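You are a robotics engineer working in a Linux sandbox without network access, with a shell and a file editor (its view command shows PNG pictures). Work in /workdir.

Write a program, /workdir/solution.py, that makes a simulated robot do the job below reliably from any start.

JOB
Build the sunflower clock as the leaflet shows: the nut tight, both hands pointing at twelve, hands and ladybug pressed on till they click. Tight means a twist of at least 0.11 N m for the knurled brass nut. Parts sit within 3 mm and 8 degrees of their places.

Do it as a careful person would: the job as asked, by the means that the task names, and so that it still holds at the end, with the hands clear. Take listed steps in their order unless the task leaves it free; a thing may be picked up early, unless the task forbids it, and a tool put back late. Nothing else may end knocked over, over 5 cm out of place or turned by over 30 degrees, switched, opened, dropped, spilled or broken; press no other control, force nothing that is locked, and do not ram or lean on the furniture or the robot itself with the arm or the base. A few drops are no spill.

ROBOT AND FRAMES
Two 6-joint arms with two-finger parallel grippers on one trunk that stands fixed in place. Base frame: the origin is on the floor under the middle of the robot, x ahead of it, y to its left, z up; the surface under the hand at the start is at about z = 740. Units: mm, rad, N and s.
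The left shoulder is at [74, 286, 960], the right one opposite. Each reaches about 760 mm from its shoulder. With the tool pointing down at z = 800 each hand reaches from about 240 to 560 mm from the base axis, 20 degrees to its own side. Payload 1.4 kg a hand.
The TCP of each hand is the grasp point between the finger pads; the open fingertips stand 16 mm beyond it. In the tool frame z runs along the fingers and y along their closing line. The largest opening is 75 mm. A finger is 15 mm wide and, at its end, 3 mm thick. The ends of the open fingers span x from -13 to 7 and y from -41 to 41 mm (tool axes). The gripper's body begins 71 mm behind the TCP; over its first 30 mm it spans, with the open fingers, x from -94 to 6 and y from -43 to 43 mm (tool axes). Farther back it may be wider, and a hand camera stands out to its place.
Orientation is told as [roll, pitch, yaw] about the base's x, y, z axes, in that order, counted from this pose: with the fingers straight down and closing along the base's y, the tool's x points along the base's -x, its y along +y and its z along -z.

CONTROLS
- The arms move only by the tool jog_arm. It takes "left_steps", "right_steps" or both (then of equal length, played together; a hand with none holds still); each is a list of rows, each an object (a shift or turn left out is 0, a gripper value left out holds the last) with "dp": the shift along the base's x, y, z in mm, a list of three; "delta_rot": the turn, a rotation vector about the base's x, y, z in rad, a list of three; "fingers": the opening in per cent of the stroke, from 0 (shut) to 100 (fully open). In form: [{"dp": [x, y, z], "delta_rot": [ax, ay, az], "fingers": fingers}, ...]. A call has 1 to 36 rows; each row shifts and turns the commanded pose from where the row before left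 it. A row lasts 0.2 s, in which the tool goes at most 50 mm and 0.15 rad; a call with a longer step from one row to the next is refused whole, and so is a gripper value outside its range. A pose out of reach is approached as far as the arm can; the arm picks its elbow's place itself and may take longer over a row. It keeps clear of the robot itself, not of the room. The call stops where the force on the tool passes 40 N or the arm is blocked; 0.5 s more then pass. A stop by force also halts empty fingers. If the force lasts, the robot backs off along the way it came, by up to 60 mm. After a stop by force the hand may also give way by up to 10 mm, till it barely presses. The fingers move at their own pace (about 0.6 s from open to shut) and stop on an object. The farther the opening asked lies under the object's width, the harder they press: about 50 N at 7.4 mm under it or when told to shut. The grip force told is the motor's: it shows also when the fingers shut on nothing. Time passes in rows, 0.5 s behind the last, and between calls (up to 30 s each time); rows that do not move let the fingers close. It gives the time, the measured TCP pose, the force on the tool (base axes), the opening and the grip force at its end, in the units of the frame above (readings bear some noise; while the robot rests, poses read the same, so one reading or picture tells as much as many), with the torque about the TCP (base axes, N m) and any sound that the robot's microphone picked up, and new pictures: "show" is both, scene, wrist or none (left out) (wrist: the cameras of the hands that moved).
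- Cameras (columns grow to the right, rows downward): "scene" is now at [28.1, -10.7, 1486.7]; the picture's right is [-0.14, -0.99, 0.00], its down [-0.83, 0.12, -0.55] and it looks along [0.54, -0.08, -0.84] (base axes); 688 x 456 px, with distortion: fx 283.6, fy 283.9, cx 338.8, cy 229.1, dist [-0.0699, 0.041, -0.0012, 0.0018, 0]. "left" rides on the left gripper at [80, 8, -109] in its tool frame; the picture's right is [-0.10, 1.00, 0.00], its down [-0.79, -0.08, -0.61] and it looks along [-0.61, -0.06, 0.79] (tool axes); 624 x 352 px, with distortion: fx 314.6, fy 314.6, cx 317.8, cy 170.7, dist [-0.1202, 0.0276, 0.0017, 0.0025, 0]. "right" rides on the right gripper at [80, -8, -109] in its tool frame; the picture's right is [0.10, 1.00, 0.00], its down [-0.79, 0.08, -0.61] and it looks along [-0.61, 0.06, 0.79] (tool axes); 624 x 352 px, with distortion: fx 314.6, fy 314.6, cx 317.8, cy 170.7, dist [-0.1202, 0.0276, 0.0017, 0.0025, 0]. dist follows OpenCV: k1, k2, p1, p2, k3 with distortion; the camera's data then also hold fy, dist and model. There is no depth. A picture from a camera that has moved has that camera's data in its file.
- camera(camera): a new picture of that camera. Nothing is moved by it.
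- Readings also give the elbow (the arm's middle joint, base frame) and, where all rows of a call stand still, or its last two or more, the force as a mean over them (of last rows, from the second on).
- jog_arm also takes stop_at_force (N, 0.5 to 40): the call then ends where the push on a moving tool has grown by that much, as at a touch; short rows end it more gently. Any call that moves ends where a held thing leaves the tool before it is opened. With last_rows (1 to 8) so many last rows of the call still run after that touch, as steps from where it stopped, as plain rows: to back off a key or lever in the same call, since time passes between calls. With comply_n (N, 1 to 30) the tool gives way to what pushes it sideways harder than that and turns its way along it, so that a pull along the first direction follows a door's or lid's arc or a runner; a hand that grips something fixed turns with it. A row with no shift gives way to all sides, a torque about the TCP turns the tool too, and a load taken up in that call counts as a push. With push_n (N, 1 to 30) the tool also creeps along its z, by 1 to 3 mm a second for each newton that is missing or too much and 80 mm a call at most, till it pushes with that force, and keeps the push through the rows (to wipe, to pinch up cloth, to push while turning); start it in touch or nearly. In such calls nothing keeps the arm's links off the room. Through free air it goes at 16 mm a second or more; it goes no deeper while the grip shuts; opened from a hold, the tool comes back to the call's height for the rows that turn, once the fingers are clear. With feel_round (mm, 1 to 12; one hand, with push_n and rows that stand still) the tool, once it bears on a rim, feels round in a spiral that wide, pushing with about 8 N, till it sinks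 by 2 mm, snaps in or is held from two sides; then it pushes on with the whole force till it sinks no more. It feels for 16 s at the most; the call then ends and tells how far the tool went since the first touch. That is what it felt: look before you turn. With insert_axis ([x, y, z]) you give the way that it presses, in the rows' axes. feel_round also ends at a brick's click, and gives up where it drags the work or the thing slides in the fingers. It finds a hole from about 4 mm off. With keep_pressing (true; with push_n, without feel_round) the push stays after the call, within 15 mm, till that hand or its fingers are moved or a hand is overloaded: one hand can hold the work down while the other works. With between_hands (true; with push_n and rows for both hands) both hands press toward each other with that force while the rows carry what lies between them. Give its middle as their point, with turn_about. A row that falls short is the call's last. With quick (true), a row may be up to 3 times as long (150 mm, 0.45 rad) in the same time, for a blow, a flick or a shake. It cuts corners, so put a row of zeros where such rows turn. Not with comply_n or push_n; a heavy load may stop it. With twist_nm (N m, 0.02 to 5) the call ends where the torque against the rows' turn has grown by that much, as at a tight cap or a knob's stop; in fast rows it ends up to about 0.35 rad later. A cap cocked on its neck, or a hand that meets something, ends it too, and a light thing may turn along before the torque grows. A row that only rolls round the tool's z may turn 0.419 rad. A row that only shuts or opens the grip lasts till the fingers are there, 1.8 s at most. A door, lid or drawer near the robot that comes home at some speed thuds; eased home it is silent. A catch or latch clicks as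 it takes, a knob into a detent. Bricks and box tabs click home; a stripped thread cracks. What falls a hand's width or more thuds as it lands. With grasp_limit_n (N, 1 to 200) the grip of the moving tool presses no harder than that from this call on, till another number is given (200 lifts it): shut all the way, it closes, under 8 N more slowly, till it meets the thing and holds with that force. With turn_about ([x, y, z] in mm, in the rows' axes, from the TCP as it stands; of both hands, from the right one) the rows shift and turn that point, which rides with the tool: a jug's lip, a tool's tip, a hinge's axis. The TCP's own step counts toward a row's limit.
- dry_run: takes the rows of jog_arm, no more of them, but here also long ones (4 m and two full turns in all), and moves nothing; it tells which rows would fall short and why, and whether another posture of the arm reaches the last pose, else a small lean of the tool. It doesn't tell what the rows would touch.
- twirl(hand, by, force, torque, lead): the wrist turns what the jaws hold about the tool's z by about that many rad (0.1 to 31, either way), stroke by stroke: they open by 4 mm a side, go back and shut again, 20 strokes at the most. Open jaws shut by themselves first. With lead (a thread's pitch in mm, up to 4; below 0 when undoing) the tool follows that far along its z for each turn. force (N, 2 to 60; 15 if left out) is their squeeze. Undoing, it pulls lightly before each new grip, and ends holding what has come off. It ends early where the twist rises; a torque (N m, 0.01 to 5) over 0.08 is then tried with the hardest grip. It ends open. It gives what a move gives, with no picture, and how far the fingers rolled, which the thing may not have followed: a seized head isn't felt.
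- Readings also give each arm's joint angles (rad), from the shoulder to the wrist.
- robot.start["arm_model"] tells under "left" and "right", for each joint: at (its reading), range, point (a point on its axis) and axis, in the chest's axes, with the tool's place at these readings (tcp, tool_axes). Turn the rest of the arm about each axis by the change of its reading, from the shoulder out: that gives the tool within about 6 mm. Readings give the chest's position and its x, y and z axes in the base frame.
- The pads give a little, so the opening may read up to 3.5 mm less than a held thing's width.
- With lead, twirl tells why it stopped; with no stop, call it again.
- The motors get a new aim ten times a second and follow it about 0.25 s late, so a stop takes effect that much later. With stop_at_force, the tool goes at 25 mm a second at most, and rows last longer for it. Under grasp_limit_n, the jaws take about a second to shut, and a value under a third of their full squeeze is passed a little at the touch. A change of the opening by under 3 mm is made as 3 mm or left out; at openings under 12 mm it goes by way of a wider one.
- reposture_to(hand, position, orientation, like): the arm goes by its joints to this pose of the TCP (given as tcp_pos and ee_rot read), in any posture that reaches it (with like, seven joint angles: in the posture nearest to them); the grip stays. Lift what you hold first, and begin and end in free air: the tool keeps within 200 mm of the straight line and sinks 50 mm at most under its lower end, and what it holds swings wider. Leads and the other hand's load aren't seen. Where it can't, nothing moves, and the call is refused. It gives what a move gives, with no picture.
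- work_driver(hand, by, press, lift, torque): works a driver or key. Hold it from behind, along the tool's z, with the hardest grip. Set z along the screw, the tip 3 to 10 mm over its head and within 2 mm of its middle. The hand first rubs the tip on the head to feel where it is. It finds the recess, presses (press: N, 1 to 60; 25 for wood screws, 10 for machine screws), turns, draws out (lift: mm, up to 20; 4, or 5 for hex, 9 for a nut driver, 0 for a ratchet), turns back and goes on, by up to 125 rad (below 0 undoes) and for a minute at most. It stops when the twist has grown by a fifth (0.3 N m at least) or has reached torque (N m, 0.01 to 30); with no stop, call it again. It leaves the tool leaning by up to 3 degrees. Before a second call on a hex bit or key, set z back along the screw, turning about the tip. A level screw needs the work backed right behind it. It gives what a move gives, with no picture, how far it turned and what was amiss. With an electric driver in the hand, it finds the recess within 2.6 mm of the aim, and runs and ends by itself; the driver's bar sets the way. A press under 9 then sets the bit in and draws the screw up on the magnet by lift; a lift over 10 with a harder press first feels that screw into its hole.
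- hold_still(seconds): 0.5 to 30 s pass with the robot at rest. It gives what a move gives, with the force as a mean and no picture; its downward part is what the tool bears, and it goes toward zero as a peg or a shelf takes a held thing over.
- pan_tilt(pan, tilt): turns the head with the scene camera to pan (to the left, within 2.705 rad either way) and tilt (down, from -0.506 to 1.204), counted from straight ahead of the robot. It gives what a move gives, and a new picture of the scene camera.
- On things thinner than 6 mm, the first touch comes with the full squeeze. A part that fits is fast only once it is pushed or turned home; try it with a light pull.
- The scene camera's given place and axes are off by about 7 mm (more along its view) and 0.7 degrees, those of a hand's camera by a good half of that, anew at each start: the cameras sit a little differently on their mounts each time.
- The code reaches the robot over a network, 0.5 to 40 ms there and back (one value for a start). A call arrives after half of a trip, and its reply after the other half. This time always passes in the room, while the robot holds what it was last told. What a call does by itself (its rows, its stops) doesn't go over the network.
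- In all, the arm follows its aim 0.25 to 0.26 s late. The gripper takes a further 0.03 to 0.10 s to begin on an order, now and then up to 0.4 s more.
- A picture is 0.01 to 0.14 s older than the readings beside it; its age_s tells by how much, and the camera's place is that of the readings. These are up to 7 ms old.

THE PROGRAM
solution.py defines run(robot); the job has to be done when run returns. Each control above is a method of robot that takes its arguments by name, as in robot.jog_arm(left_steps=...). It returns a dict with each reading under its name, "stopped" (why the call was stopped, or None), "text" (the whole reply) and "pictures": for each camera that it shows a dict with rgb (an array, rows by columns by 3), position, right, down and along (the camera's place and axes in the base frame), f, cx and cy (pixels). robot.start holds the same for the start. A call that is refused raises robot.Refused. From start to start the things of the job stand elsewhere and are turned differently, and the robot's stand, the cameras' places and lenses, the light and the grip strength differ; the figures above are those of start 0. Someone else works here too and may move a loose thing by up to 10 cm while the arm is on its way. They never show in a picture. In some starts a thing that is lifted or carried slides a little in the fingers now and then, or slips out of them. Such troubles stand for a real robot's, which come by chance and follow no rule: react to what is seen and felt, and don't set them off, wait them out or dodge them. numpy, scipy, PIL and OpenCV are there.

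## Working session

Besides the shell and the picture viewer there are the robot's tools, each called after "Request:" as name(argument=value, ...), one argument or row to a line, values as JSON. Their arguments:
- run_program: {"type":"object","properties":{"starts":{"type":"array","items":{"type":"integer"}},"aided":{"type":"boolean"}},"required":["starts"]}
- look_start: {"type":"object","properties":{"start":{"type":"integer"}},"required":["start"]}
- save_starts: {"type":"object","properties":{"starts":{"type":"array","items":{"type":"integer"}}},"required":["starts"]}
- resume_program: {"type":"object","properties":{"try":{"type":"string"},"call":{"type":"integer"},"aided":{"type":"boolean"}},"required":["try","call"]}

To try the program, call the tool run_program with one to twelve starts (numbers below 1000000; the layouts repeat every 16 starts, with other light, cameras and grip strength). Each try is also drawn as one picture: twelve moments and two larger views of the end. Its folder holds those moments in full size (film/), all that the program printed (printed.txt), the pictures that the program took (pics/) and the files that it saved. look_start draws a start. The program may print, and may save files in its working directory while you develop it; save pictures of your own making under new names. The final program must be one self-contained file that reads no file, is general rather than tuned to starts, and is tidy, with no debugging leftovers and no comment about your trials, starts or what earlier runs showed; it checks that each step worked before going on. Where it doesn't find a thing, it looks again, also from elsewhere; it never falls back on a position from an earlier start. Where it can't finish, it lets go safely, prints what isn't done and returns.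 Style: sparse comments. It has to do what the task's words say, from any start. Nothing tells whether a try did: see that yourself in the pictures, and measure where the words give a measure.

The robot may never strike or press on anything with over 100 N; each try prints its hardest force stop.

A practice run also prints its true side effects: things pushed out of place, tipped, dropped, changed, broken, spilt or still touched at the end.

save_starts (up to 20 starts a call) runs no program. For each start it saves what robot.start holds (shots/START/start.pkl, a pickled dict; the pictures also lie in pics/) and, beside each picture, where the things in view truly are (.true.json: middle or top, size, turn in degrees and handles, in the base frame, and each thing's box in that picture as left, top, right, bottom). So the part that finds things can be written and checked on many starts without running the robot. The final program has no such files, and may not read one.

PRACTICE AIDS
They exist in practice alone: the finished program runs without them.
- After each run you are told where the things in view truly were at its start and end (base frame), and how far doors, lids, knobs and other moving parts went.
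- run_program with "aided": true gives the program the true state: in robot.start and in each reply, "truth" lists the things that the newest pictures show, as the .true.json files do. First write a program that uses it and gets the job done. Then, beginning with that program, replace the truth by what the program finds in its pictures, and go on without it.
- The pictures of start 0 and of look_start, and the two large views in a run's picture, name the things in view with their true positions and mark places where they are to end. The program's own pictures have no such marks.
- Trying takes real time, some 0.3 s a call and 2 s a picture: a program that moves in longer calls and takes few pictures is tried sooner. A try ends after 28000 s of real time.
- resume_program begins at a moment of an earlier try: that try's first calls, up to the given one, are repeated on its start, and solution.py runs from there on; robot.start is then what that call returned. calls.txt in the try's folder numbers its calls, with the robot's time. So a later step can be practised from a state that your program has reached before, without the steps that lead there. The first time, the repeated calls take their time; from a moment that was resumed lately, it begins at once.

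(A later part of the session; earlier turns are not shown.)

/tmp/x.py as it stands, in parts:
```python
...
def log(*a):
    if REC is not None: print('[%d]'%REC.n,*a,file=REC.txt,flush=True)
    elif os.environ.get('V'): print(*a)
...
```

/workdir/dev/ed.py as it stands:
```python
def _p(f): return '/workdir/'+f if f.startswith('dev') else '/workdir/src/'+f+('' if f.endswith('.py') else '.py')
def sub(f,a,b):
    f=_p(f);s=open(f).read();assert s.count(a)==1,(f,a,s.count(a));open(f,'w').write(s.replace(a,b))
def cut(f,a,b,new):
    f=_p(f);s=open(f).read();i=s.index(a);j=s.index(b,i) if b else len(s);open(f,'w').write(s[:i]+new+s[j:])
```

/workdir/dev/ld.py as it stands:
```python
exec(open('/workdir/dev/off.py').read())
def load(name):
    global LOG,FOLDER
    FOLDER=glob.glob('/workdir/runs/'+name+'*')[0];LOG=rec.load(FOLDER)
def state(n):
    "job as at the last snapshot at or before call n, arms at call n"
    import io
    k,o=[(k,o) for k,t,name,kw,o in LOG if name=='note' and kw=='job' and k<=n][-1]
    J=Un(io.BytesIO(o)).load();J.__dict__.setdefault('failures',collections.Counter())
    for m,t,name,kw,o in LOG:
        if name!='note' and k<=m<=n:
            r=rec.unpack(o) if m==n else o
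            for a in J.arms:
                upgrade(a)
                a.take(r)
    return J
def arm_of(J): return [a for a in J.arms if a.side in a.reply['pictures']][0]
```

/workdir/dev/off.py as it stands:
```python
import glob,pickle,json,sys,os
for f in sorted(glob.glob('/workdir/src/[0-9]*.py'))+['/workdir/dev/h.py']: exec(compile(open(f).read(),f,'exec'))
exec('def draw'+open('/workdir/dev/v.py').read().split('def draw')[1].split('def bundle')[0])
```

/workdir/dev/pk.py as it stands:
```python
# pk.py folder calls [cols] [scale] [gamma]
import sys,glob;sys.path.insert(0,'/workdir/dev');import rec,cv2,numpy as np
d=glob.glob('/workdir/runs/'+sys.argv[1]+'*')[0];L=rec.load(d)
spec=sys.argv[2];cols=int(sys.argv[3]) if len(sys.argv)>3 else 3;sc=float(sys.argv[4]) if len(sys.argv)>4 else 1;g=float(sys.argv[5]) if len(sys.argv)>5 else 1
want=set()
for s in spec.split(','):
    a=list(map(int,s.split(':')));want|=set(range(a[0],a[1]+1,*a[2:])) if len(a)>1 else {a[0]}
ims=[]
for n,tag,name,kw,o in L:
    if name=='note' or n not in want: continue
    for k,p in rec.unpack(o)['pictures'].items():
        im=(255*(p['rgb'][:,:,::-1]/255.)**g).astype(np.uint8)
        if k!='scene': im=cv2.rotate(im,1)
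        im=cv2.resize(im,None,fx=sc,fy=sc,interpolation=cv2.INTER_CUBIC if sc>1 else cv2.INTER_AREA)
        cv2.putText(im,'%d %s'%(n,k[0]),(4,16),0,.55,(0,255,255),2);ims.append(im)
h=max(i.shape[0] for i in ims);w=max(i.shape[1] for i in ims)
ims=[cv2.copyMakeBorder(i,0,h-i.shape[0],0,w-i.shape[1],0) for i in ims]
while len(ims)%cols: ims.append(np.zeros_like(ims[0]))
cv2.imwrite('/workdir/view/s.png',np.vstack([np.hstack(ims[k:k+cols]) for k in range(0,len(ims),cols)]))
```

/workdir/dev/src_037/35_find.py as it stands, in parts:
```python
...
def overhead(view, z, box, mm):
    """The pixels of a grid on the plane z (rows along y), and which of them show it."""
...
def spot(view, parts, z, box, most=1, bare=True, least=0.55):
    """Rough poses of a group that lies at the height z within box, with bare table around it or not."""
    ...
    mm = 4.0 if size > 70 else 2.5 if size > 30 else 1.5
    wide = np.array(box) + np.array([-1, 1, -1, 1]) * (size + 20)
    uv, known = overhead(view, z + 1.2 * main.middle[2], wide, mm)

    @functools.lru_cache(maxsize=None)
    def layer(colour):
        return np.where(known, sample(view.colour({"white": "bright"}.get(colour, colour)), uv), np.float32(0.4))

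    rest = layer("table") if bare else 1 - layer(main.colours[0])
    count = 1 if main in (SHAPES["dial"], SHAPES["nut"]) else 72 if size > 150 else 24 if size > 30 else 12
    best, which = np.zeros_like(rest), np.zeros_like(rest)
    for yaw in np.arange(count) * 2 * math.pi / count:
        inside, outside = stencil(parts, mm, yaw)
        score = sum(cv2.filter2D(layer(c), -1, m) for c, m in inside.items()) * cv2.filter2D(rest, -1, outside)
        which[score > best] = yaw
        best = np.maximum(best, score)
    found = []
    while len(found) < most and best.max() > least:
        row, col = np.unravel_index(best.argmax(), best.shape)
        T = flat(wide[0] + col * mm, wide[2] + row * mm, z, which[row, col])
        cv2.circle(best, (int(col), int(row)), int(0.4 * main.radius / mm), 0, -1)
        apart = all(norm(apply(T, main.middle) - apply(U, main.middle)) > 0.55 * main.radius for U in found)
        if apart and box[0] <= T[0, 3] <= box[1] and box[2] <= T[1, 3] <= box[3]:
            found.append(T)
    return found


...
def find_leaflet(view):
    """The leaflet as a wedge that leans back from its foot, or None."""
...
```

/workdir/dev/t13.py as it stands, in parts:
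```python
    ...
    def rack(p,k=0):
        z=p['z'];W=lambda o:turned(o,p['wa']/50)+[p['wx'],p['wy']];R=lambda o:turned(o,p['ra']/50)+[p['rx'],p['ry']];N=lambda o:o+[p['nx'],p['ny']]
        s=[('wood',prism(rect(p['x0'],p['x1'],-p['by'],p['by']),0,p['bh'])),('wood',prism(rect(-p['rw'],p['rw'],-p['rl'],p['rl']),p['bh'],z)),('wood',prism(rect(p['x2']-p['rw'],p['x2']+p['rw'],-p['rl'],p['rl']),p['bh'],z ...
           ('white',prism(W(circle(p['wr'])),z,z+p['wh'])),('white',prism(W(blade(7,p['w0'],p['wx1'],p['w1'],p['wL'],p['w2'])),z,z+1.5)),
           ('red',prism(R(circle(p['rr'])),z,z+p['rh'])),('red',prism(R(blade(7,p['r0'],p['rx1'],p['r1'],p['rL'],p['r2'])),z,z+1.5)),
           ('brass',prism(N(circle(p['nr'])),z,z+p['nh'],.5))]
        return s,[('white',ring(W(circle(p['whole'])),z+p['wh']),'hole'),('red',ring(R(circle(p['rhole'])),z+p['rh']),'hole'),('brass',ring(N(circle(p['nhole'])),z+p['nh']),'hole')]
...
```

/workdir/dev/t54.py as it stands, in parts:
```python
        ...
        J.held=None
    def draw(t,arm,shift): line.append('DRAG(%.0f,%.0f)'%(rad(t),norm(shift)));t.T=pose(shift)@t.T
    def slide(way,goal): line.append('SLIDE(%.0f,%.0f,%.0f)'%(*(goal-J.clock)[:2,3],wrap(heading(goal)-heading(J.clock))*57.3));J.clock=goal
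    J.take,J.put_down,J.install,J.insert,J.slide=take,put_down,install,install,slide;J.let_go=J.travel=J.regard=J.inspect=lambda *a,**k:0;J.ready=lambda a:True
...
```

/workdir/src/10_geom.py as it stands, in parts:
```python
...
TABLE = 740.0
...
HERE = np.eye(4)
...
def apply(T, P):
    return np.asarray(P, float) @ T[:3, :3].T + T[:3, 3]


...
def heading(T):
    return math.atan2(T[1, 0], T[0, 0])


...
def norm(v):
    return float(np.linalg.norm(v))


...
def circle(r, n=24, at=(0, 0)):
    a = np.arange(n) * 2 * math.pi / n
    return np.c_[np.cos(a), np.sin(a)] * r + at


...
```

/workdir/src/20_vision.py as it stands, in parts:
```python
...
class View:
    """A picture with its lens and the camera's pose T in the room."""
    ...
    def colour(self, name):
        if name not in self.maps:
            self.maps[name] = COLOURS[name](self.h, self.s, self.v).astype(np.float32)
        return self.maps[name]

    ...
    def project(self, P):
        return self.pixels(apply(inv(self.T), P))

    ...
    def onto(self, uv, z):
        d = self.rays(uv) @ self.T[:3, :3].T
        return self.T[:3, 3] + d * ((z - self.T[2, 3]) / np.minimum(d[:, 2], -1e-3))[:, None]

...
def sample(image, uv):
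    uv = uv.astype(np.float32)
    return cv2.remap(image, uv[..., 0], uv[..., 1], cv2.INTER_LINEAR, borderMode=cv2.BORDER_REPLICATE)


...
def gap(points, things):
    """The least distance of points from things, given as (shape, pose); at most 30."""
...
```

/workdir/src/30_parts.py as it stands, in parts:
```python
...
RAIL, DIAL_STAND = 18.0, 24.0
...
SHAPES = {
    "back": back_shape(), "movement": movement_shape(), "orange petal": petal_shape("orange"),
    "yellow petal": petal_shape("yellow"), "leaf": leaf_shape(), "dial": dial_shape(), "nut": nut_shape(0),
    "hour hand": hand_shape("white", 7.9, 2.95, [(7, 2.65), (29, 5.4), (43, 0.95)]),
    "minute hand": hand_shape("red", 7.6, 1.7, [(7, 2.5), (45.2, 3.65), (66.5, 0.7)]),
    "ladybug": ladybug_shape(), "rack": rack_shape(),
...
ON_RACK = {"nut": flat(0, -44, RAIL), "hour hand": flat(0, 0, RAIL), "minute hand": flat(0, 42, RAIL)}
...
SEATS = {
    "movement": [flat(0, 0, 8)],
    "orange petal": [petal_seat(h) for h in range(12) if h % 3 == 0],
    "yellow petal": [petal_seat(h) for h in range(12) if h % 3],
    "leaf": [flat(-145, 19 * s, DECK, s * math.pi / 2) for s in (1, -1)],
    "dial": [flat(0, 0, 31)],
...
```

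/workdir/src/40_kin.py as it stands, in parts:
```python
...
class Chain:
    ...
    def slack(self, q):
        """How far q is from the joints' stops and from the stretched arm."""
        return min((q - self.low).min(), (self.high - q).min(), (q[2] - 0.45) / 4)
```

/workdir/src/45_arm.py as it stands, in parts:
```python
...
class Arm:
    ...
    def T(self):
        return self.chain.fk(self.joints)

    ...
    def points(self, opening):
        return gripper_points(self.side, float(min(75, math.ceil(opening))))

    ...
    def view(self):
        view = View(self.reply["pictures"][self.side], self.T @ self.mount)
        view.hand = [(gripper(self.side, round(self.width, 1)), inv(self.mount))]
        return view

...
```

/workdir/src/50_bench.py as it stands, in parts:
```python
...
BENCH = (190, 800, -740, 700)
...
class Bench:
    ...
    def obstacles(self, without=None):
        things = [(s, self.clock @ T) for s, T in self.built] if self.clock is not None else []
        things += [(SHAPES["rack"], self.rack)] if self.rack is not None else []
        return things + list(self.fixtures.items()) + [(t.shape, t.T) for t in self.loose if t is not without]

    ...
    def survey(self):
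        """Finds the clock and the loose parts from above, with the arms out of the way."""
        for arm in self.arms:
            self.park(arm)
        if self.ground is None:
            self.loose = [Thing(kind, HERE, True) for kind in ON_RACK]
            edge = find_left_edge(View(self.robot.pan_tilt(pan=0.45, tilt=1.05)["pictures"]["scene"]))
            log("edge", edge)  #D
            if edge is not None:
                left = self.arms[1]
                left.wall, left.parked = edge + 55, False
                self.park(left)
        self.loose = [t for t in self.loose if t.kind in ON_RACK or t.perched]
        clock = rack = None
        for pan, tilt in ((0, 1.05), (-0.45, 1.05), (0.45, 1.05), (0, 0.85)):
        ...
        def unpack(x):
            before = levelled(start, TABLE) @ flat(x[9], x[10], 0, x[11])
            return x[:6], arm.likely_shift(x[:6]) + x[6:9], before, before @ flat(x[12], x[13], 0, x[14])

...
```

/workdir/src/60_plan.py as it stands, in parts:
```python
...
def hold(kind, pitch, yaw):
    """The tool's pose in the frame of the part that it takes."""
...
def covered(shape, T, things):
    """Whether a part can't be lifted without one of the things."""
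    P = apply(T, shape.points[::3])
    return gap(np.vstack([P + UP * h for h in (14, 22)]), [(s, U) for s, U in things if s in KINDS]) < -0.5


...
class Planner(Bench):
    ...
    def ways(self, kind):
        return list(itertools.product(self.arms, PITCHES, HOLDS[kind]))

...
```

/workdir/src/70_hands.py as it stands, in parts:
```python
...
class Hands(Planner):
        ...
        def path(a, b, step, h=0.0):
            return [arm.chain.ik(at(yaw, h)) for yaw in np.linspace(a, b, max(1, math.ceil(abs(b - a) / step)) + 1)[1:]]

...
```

View /workdir/view/s.png

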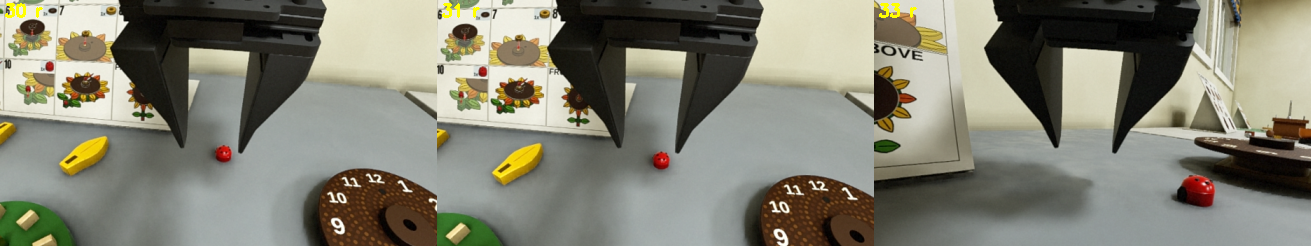

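```bash
cd /workdir && cat dev/v.py | head -40; cat > dev/t61.py <<'E'
exec(open('/workdir/dev/ld.py').read())
load('042_start87')
for n in (30,31,33):
    J=state(n);a=J.arms[0];t=[t for t in J.loose if t.kind=='ladybug'][0];v=a.view()
    red=(v.colour('red')>0.6)&(v.masked==0);k,lab,st,cen=cv2.connectedComponentsWithStats(red.astype(np.uint8));c=cen[1+st[1:,4].argmax()]
    print(n,t.T[:3,3],heading(t.T),v.project(t.middle),c,v.onto(c,749),a.T[:3,3],a.offset*1e3)
load('042_start83')
J=state(20);print(J.rack[:3,3],heading(J.rack),[(t.kind,t.T[:3,3]) for t in J.loose if t.racked],J.fixtures.keys())
t=[t for t in J.loose if t.kind=='nut'][0];a=J.arms[0]
for w in J.ways('nut'):
  if w[0] is a and w[1] in (0,0.13):
    U=t.T@hold('nut',*w[1:]);print(w[1:],a.slack(U,41),gap(apply(U,a.points(34)),J.obstacles(t)),covered(t.shape,t.T,J.obstacles(t)))
E
python dev/t61.py; python dev/pk.py 042_start83 5:8 2 1 1; head -3 runs/042_start83/log.txt
```

```text
import glob,pickle,json,sys,os
for f in sorted(glob.glob('/workdir/src/[0-9]*.py')): exec(compile(open(f).read(),f,'exec'))
np.set_printoptions(precision=2,suppress=True,linewidth=170)
def draw(view,things,others=(),sc=2,im=None,col=(255,0,255)):
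    if im is None: im=cv2.resize(view.raw[:,:,::-1],None,fx=sc,fy=sc,interpolation=cv2.INTER_CUBIC)
    for i,(s,T) in enumerate(things):
        rest=[t for j,t in enumerate(things) if j!=i]+list(others)
        idx=outline(view,s,T,rest)[0]
        for u in view.pixels(apply(T,s.points[idx])):
            cv2.circle(im,tuple((((u+.5)*sc-.5)*16).astype(int)),14,col,-1,cv2.LINE_AA,4)
    return im
def tile(ims,cols,out,flip=True):
    ims=[cv2.rotate(i,1) if flip else i for i in ims]
    h=max(i.shape[0] for i in ims);w=max(i.shape[1] for i in ims)
    ims=[cv2.copyMakeBorder(i,0,h-i.shape[0],0,w-i.shape[1],0) for i in ims]
    while len(ims)%cols: ims.append(np.zeros_like(ims[0]))
    cv2.imwrite('/workdir/view/'+out,np.vstack([np.hstack(ims[k:k+cols]) for k in range(0,len(ims),cols)]))
def toolT(o,h): return pose(o[h+'_tcp_pos'],Rotation.from_euler('xyz',o[h+'_ee_rot']).as_matrix()@DOWN)
def topview(view,z,x0,x1,y0,y1,ppm=6,F=np.eye(4)):
    xs=np.arange(x0,x1,1/ppm);ys=np.arange(y1,y0,-1/ppm)
    P=np.stack(np.broadcast_arrays(xs[None],ys[:,None],z),-1)
    uv=view.project(apply(F,P)).astype(np.float32)
    im=cv2.remap(view.raw[:,:,::-1],uv[...,0],uv[...,1],cv2.INTER_CUBIC)
    for x in range(int(np.ceil(x0/10))*10,int(x1),10):
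        cv2.line(im,(int((x-x0)*ppm),0),(int((x-x0)*ppm),im.shape[0]),(255,255,0) if x else (255,0,255),1); cv2.putText(im,str(x),(int((x-x0)*ppm)+1,12),0,.4,(255,0,0),1)
    for y in range(int(np.ceil(y0/10))*10,int(y1),10):
        cv2.line(im,(0,int((y1-y)*ppm)),(im.shape[1],int((y1-y)*ppm)),(255,255,0) if y else (255,0,255),1); cv2.putText(im,str(y),(1,int((y1-y)*ppm)-2),0,.4,(255,0,0),1)
    return im
def bundle(fn,p,free,views,Ts,sig=None,others=None,reaches=(8,5,3,2,2),shared=None,psig=3.0,step=2.0,verbose=True):
    """Ts: object pose in each camera. shared: None -> each pose free; else one common correction (sigma list)."""
    p=dict(p);p0=dict(p);Ts=[T.copy() for T in Ts];T0=[T.copy() for T in Ts]
    mk=lambda q:(lambda r:Shape(*r,step=step) if isinstance(r,tuple) else Shape(r,step=step))(fn(q))
    sig=np.array([20,20,20,.1,.1,.1] if sig is None else sig)
    n=len(views);nf=len(free)
    for reach in reaches:
        S=mk(p);D=[]
        for k in free:
            q=dict(p);q[k]+=0.02;S2=mk(q);e=S.edge
            D.append((S2.a[e]+(S2.b-S2.a)[e]*S.t-S.points)/0.02)
        rows=[]
30 [ 690.  -322.2  740. ] 1.6486134344296752 [304.  133.9] [303.8 131.6] [[ 686.  -322.4  749. ]] [ 590.  -310.4  857.4] [ -0.5   0.3  14.6 109.9 -16.8  -1.7]
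31 [ 690.  -322.2  740. ] 1.6486134344296752 [302.8 122.5] [303.1 122. ] [[ 688.4 -321.9  749. ]] [ 602.8 -310.1  858.6] [ -0.5   0.3  14.6 109.9 -16.8  -1.7]
33 [ 690.  -322.2  740. ] 1.6486134344296752 [319.7 112.8] [156.7  81.7] [[ 612.3 -341.3  749. ]] [ 677.1 -303.3  779.1] [ -0.5   0.3  14.6 109.9 -16.8  -1.7]
[716.8 531.6 740. ] -1.5707963148700161 [('nut', array([672.8, 531.6, 758. ])), ('hour hand', array([716.8, 531.6, 758. ])), ('minute hand', array([758.8, 531.6, 758. ]))] dict_keys([<__main__.Shape object at 0x7fab8aa272f0>])
(0.0, 0.0) -0.37137526760013273 2.5 False
(0.0, 0.5235987755982988) -0.05328086448475587 2.5 False
(0.0, 1.0471975511965976) -0.05328086448475587 7.910610576434071 False
(0.0, 1.5707963267948966) -0.0532808644847748 9.678846153846113 False
(0.0, 2.0943951023931953) -0.0532808644847748 7.75 False
(0.0, 2.6179938779914944) -0.0532808644847748 2.5 False
(0.0, 3.141592653589793) -0.0532808644847748 2.5 False
(0.0, 3.665191429188092) -0.0532808644847748 2.5 False
(0.0, 4.1887902047863905) -0.0532808644847748 7.910610576434132 False
(0.0, 4.71238898038469) -0.16055406013814366 9.954411764705839 False
(0.0, 5.235987755982989) -0.7015546506924384 7.75 False
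(0.0, 5.759586531581287) -0.9162936642135655 2.5 False
(0.13, 0.0) -0.36222144598031303 2.6058678831394673 False
(0.13, 0.5235987755982988) -0.0532808644847748 3.1353887835095975 False
(0.13, 1.0471975511965976) -0.0532808644847748 7.64395913341404 False
(0.13, 1.5707963267948966) -0.0532808644847748 9.698529411764746 False
(0.13, 2.0943951023931953) -0.05328086448475587 7.811070715004141 False
(0.13, 2.6179938779914944) -0.0532808644847748 3.660225576446237 False
(0.13, 3.141592653589793) -0.0532808644847748 2.6058678831394673 False
(0.13, 3.665191429188092) -0.0532808644847748 3.1353887835095975 False
(0.13, 4.1887902047863905) -0.0532808644847748 7.643959133413982 False
(0.13, 4.71238898038469) -0.14669635437560258 9.748544903845414 False
(0.13, 5.235987755982989) -0.6956020652037731 7.8110707150042 False
(0.13, 5.759586531581287) -0.9147931671924758 3.660225576446237 False
[3] edge 470.0
[5] survey [] [('nut', array([677., 535.])), ('hou', array([721., 535.])), ('min', array([763., 535.])), ('mov', array([ 438., -387.])), ('ora', array([491., -74.])), ('ora', array([308., -77.])), ('ora', array([473., 103.])), ('ora', array([531., 103.])), ('yel', array([461., 248.])), ('yel', array([273., 163.])), ('yel', array([366.,  66.])), ('yel', array([388., 246.])), ('yel', array([251., 233.])), ('yel', array([ 583., -159.])), ('yel', array([591.,  -9.])), ('yel', array([656., 138.])), ('lea', array([ 377., -388.])), ('lea', array([ 272., -453.])), ('dia', array([ 540., -554.])), ('lad', array([ 375., -339.]))]
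[6]    clock 0.93 534 [-1.6  0.8 -0.   0.4 -1.5  3.5]
```

View /workdir/view/s.png

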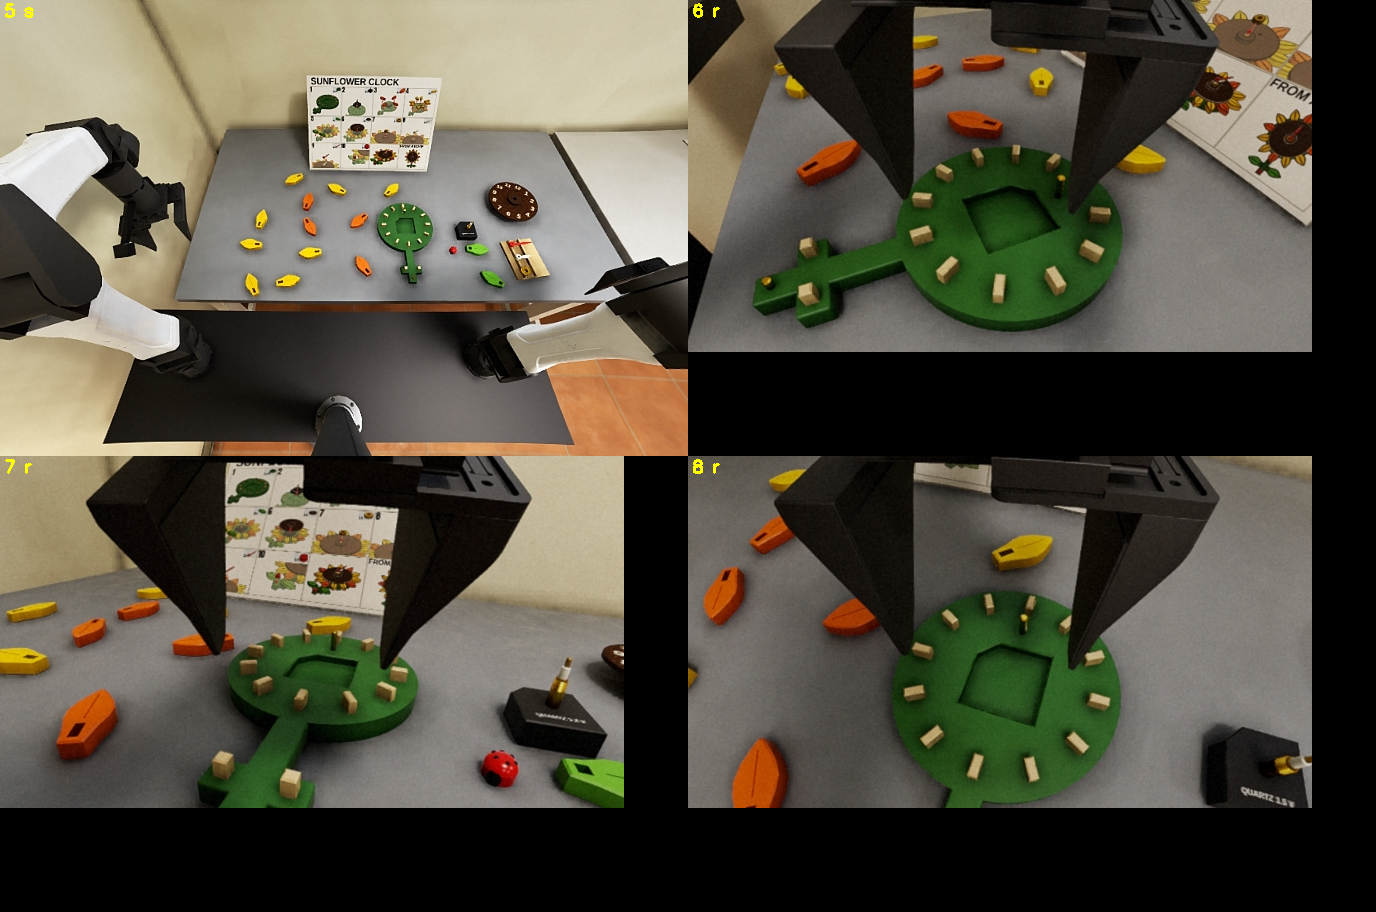

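```bash
cd /workdir && cat > /tmp/e.py <<'E'
exec(open('/workdir/dev/ed.py').read())
sub('35_find','''    rest = layer("table") if bare else 1 - layer(main.colours[0])''','''    rest = np.minimum(layer("table") if bare else 1, 1.1 - layer(main.colours[0]))''')
E
python /tmp/e.py; cat > dev/t62.py <<'E'
exec(open('/workdir/dev/ld.py').read())
# collect the first straight-ahead survey picture of every recorded start
import os
if not os.path.exists('dev/surv.pkl'):
    D={}
    for f in sorted(glob.glob('runs/*/log.txt')):
        name=f.split('/')[1];k=int(name.split('start')[1])
        try: load(name)
        except Exception as e: continue
        for n,tag,nm,kw,o in LOG[:12]:
            if nm=='pan_tilt' and kw.get('pan')==0 and abs(kw['tilt']-1.05)<.01 and k not in D:
                r=rec.unpack(o);D[k]=(r['pictures']['scene'],r.get('truth'))
    pickle.dump(D,open('dev/surv.pkl','wb'))
D=pickle.load(open('dev/surv.pkl','rb'));print(sorted(D))
src=open('src/35_find.py').read().replace('            found.append(T)\n','            found.append(T);SC.append(sc)\n').replace('        cv2.circle(best,','        sc=best.max();cv2.circle(best,');exec(src)
for k in sorted(D,key=lambda k:(k%16,k))[int(sys.argv[1])::int(sys.argv[2])]:
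    v=View(D[k][0]);out=[]
    for kind in ['back','rack']+list(SEATS):
        if kind in ON_RACK: continue
        parts=[(SHAPES[kind],HERE)]+([(SHAPES[q],T) for q,T in ON_RACK.items()] if kind=='rack' else []);SC=[];n=len(SEATS.get(kind,[0]))
        F=spot(v,parts,TABLE+DIAL_STAND*(kind=='dial'),BENCH,n+1,least=0.2);SC+=[0]*9
        out.append('%s %.0f|%.0f'%(kind[:3],100*SC[n-1],100*SC[n])+('(%.0f,%.0f)'%tuple(F[0][:2,3]) if kind in('rack','ladybug') and F else ''))
    L=find_leaflet(v)
    print('L%d %d'%(k%16,k),' '.join(out),'LF',None if L is None else '%.0f,%.0f,%.0f'%(*L[:2,3],heading(L)*57.3),flush=True)
E
python dev/t62.py 0 99; (python dev/t62.py 0 2 > /tmp/a.txt & python dev/t62.py 1 2 > /tmp/b.txt; wait); cat /tmp/a.txt /tmp/b.txt | grep ^L | sort -V
```

```text
[4, 10, 24, 31, 33, 40, 42, 47, 48, 49, 50, 51, 52, 53, 54, 55, 56, 57, 58, 59, 60, 61, 62, 63, 66, 68, 72, 73, 80, 81, 82, 83, 84, 85, 86, 87, 88, 89, 90, 91]
L0 48 bac 87|23 rac 82|53(377,-533) mov 89|54 ora 95|69 yel 80|39 lea 93|47 dia 70|41 lad 86|48(591,-363) LF 656,-224,-6
L0 48 bac 87|23 rac 82|53(377,-533) mov 89|54 ora 95|69 yel 80|39 lea 93|47 dia 70|41 lad 86|48(591,-363) LF 656,-224,-6
L0 80 bac 85|0 rac 83|51(361,-517) mov 89|59 ora 90|53 yel 88|40 lea 86|44 dia 79|41 lad 92|52(570,-351) LF 638,-216,-7
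L1 33 bac 84|22 rac 82|45(349,-545) mov 89|66 ora 74|56 yel 87|37 lea 91|26 dia 76|42 lad 88|49(532,-329) LF 720,-274,-1
L1 49 bac 81|0 rac 72|41(345,-565) mov 91|58 ora 88|54 yel 88|39 lea 89|38 dia 65|41 lad 88|53(537,-341) LF 724,-284,1
L1 81 bac 86|0 rac 81|42(345,-549) mov 91|64 ora 87|69 yel 91|39 lea 93|36 dia 77|41 lad 89|48(531,-329) LF 716,-274,-1
L2 50 bac 90|24 rac 86|45(369,-425) mov 91|52 ora 94|59 yel 86|37 lea 93|35 dia 80|43 lad 94|51(360,-230) LF 702,-54,-2
L2 66 bac 88|24 rac 89|49(353,-437) mov 89|53 ora 90|44 yel 81|39 lea 95|51 dia 75|43 lad 94|51(348,-242) LF 696,-68,-4
L2 82 bac 89|21 rac 89|47(353,-405) mov 90|50 ora 91|63 yel 80|38 lea 88|58 dia 83|42 lad 92|58(346,-212) LF 688,-36,-4
L3 51 bac 85|21 rac 84|47(349,-533) mov 79|46 ora 88|61 yel 63|43 lea 85|32 dia 76|41 lad 88|46(370,-348) LF None
L3 83 bac 84|22 rac 60|51(341,-517) mov 85|69 ora 93|46 yel 75|37 lea 74|25 dia 75|42 lad 86|53(375,-339) LF None
L4 4 bac 83|22 rac 79|48(321,-349) mov 88|55 ora 88|42 yel 87|40 lea 89|32 dia 78|40 lad 87|43(549,-99) LF None
L4 52 bac 85|23 rac 85|45(333,-345) mov 89|47 ora 88|43 yel 80|44 lea 87|57 dia 80|41 lad 86|48(555,-95) LF 692,28,-4
L4 68 bac 88|23 rac 81|45(345,-365) mov 90|48 ora 76|43 yel 78|47 lea 77|56 dia 77|41 lad 94|51(568,-108) LF 706,14,-2
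L4 84 bac 88|23 rac 83|48(321,-353) mov 89|48 ora 83|40 yel 77|42 lea 78|55 dia 82|43 lad 94|59(547,-93) LF 684,30,-3
L5 53 bac 89|24 rac 90|47(321,-349) mov 87|48 ora 95|41 yel 77|43 lea 96|59 dia 83|42 lad 88|54(642,-95) LF 714,-22,-1
L5 85 bac 88|23 rac 90|47(329,-357) mov 84|44 ora 96|42 yel 78|38 lea 92|49 dia 83|42 lad 84|47(649,-104) LF 722,-30,-1
L6 54 bac 86|22 rac 84|52(441,-401) mov 94|51 ora 89|38 yel 75|43 lea 93|56 dia 79|46 lad 82|46(547,-348) LF 742,-112,0
L6 86 bac 87|22 rac 83|50(429,-393) mov 94|53 ora 94|39 yel 84|42 lea 95|59 dia 79|46 lad 86|48(535,-344) LF 728,-110,-1
L7 55 bac 88|25 rac 80|53(393,-453) mov 88|46 ora 95|42 yel 77|41 lea 95|56 dia 75|47 lad 89|62(694,-315) LF 756,-40,-2
L7 87 bac 82|23 rac 72|47(389,-453) mov 85|61 ora 94|46 yel 57|40 lea 86|34 dia 69|43 lad 91|52(684,-320) LF None
L8 24 bac 85|22 rac 88|49(429,-353) mov 85|43 ora 82|39 yel 84|36 lea 88|39 dia 80|55 lad 85|47(606,-197) LF 816,-50,-4
L8 40 bac 88|25 rac 88|41(421,-361) mov 86|47 ora 86|33 yel 87|43 lea 94|46 dia 74|52 lad 93|55(595,-203) LF 802,-60,-3
L8 56 bac 86|23 rac 88|44(429,-349) mov 87|46 ora 85|36 yel 86|38 lea 91|48 dia 81|56 lad 83|48(601,-192) LF 806,-44,-2
L8 72 bac 84|23 rac 87|44(405,-361) mov 85|46 ora 88|34 yel 89|39 lea 88|33 dia 77|53 lad 86|48(583,-206) LF 794,-64,-3
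L8 88 bac 87|23 rac 87|41(421,-341) mov 90|48 ora 82|39 yel 81|42 lea 93|56 dia 82|52 lad 87|48(594,-183) LF 796,-40,-3
L9 57 bac 83|22 rac 73|50(449,-421) mov 89|63 ora 82|35 yel 71|41 lea 89|36 dia 64|46 lad 89|52(642,-269) LF None
L9 73 bac 87|21 rac 80|45(457,-417) mov 88|44 ora 69|39 yel 76|40 lea 93|58 dia 74|43 lad 88|54(651,-266) LF 802,-94,-5
L9 89 bac 86|22 rac 82|51(457,-397) mov 91|47 ora 85|36 yel 61|57 lea 95|54 dia 75|43 lad 90|51(655,-245) LF 816,-70,-7
L10 10 bac 88|21 rac 83|42(429,-473) mov 84|51 ora 77|34 yel 68|43 lea 94|58 dia 63|46 lad 93|51(636,-231) LF 758,-130,1
L10 42 bac 87|21 rac 86|45(429,-477) mov 88|49 ora 72|38 yel 64|43 lea 96|60 dia 74|44 lad 89|52(637,-239) LF 760,-136,1
L10 58 bac 88|22 rac 85|42(421,-481) mov 85|50 ora 67|40 yel 65|55 lea 96|58 dia 70|43 lad 93|56(631,-239) LF 754,-136,0
L10 90 bac 87|20 rac 87|48(409,-485) mov 86|51 ora 86|37 yel 80|39 lea 94|57 dia 78|43 lad 94|55(612,-252) LF 728,-158,1
L11 59 bac 86|21 rac 84|51(425,-441) mov 91|48 ora 71|39 yel 74|36 lea 65|58 dia 76|43 lad 90|51(715,-239) LF 810,-144,4
L11 91 bac 88|21 rac 85|48(425,-445) mov 90|48 ora 77|35 yel 75|43 lea 62|56 dia 78|45 lad 91|50(711,-248) LF 802,-154,4
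L12 60 bac 85|0 rac 86|45(325,-373) mov 87|45 ora 69|48 yel 79|38 lea 93|49 dia 82|42 lad 88|50(559,-281) LF 684,-82,3
L13 61 bac 86|22 rac 85|50(393,-413) mov 86|48 ora 89|38 yel 65|44 lea 95|53 dia 80|44 lad 91|50(559,-323) LF 762,-80,-4
L14 62 bac 86|21 rac 80|57(413,-477) mov 86|50 ora 65|41 yel 83|36 lea 93|38 dia 76|45 lad 86|47(559,-276) LF 728,-114,-6
L15 31 bac 86|22 rac 73|46(481,-505) mov 89|58 ora 80|47 yel 87|39 lea 91|28 dia 63|42 lad 92|54(490,-392) LF 792,-60,1
L15 47 bac 88|22 rac 79|43(465,-501) mov 91|53 ora 84|36 yel 85|40 lea 93|54 dia 78|44 lad 90|52(471,-390) LF 772,-64,1
L15 63 bac 87|22 rac 79|42(473,-513) mov 89|47 ora 82|37 yel 86|42 lea 95|48 dia 66|44 lad 88|53(486,-404) LF 794,-80,1
```

```bash
cd /workdir && cat > dev/t63.py <<'E'
exec(open('/workdir/dev/ld.py').read())
D=pickle.load(open('dev/surv.pkl','rb'))
def feet(view,level):
    box, mm = (450, 1300, -800, 800), 4.0
    uv, known = overhead(view, TABLE, box, mm)
    bright = known & (sample(view.s, uv) < 0.24) & (sample(view.v, uv) > level)
    bright = cv2.morphologyEx(bright.astype(np.uint8), cv2.MORPH_CLOSE, np.ones((5, 5), np.uint8))
    for contour in sorted(cv2.findContours(bright, cv2.RETR_EXTERNAL, cv2.CHAIN_APPROX_NONE)[0], key=len)[:-4:-1]:
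        hull = cv2.approxPolyDP(cv2.convexHull(contour), 3, True)[:, 0] * mm + box[::2]
        for a, b in zip(hull, np.roll(hull, -1, 0)):
            mid, along = (a + b) / 2, a - b
            if 330 < along[1] < 520 and abs(along[0]) < 0.5 * along[1] and mid[0] < 900 and abs(mid[1]) < 500:
                return '%.0f,%.0f/%.0f'%(*mid,norm(along))
    return '-'
for k in sorted(D,key=lambda k:(k%16,k)):
    v=View(D[k][0]);print(k%16,k,*['%-13s'%feet(v,l) for l in (1.0,1.1,1.2,1.3,1.4,1.5)])
cv2.imwrite('view/s.png',np.vstack([np.hstack([D[k][0]['rgb'][20:260,100:600,::-1] for k in ks]) for ks in ((51,83),(4,87),(57,73))]))
E
python dev/t63.py
```

```text
0 48 -             -             656,-224/426  658,-222/423  658,-226/422  658,-224/418 
0 80 -             -             636,-214/415  638,-214/415  638,-214/415  638,-216/411 
1 33 714,-274/412  716,-276/416  718,-276/416  720,-274/412  728,-278/412  -            
1 49 -             722,-286/428  722,-284/424  724,-284/424  726,-284/424  732,-284/424 
1 81 -             716,-276/424  716,-274/420  716,-274/420  718,-272/416  720,-276/416 
2 50 -             804,366/460   820,380/499   702,-54/420   702,-54/420   -            
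2 66 -             694,-68/425   696,-68/425   696,-68/425   698,-70/421   710,-68/427  
2 82 684,-38/421   684,-36/417   686,-36/417   688,-36/417   686,-38/413   696,-38/412  
3 51 694,-114/420  694,-112/416  696,-114/420  -             -             -            
3 83 696,-102/412  698,-104/416  -             -             -             -            
4 4 686,22/421    690,22/421    694,24/418    -             -             -            
4 52 688,28/417    688,28/417    690,30/413    694,28/417    696,30/414    -            
4 68 704,16/424    702,14/420    706,16/425    706,14/420    706,14/420    -            
4 84 682,32/425    684,32/425    684,32/425    684,30/420    686,30/421    694,32/425   
5 53 -             712,-24/424   712,-22/420   714,-22/420   714,-20/416   716,-22/420  
5 85 -             -             720,-32/424   722,-30/420   722,-30/420   724,-34/420  
6 54 -             738,-112/416  742,-114/420  742,-114/420  744,-112/416  744,-116/416 
6 86 -             726,-112/416  726,-110/412  730,-110/412  730,-112/408  744,-112/416 
7 55 -             -             -             756,-38/428   758,-36/424   760,-38/428  
7 87 -             746,-48/416   748,-46/412   -             -             -            
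8 24 -             -             816,-50/421   818,-50/421   822,-50/421   822,-52/417  
8 40 800,-62/420   800,-60/416   802,-60/417   806,-60/417   808,-60/417   816,-62/420  
8 56 -             802,-44/416   804,-44/416   804,-46/412   804,-46/412   810,-46/412  
8 72 788,-66/421   788,-64/417   792,-64/417   794,-64/417   810,-66/421   -            
8 88 794,-38/413   794,-42/412   796,-40/408   796,-40/408   800,-40/408   814,-40/417  
9 57 794,-98/422   800,-96/419   -             -             -             -            
9 73 -             -             802,-98/430   802,-94/422   806,-94/422   804,-96/418  
9 89 812,-70/431   812,-70/431   812,-68/427   816,-70/431   818,-70/432   818,-72/427  
10 10 756,-128/424  756,-132/424  756,-130/420  756,-130/420  760,-130/420  760,-130/420 
10 42 -             -             760,-138/420  760,-132/408  764,-138/420  780,-138/420 
10 58 750,-136/424  750,-134/420  754,-138/428  754,-136/424  756,-136/424  758,-136/424 
10 90 728,-154/412  726,-156/408  726,-154/404  728,-158/412  730,-158/412  730,-156/408 
11 59 804,-144/418  806,-142/413  808,-146/422  810,-144/417  814,-146/421  -            
11 91 -             -             802,-154/413  804,-156/418  806,-156/417  810,-156/417 
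12 60 450,-488/400  682,-80/416   682,-80/416   684,-82/412   686,-80/416   688,-82/412  
13 61 760,-78/422   760,-78/422   762,-76/418   762,-80/417   770,-76/419   -            
14 62 -             726,-116/426  726,-114/422  728,-114/422  732,-114/422  -            
15 31 786,-62/420   786,-62/420   788,-62/420   794,-62/420   -             -            
15 47 766,-64/416   768,-60/408   770,-64/416   772,-64/416   778,-64/416   -            
15 63 790,-80/424   794,-78/428   794,-80/424   794,-80/424   796,-78/420   800,-78/420  
```

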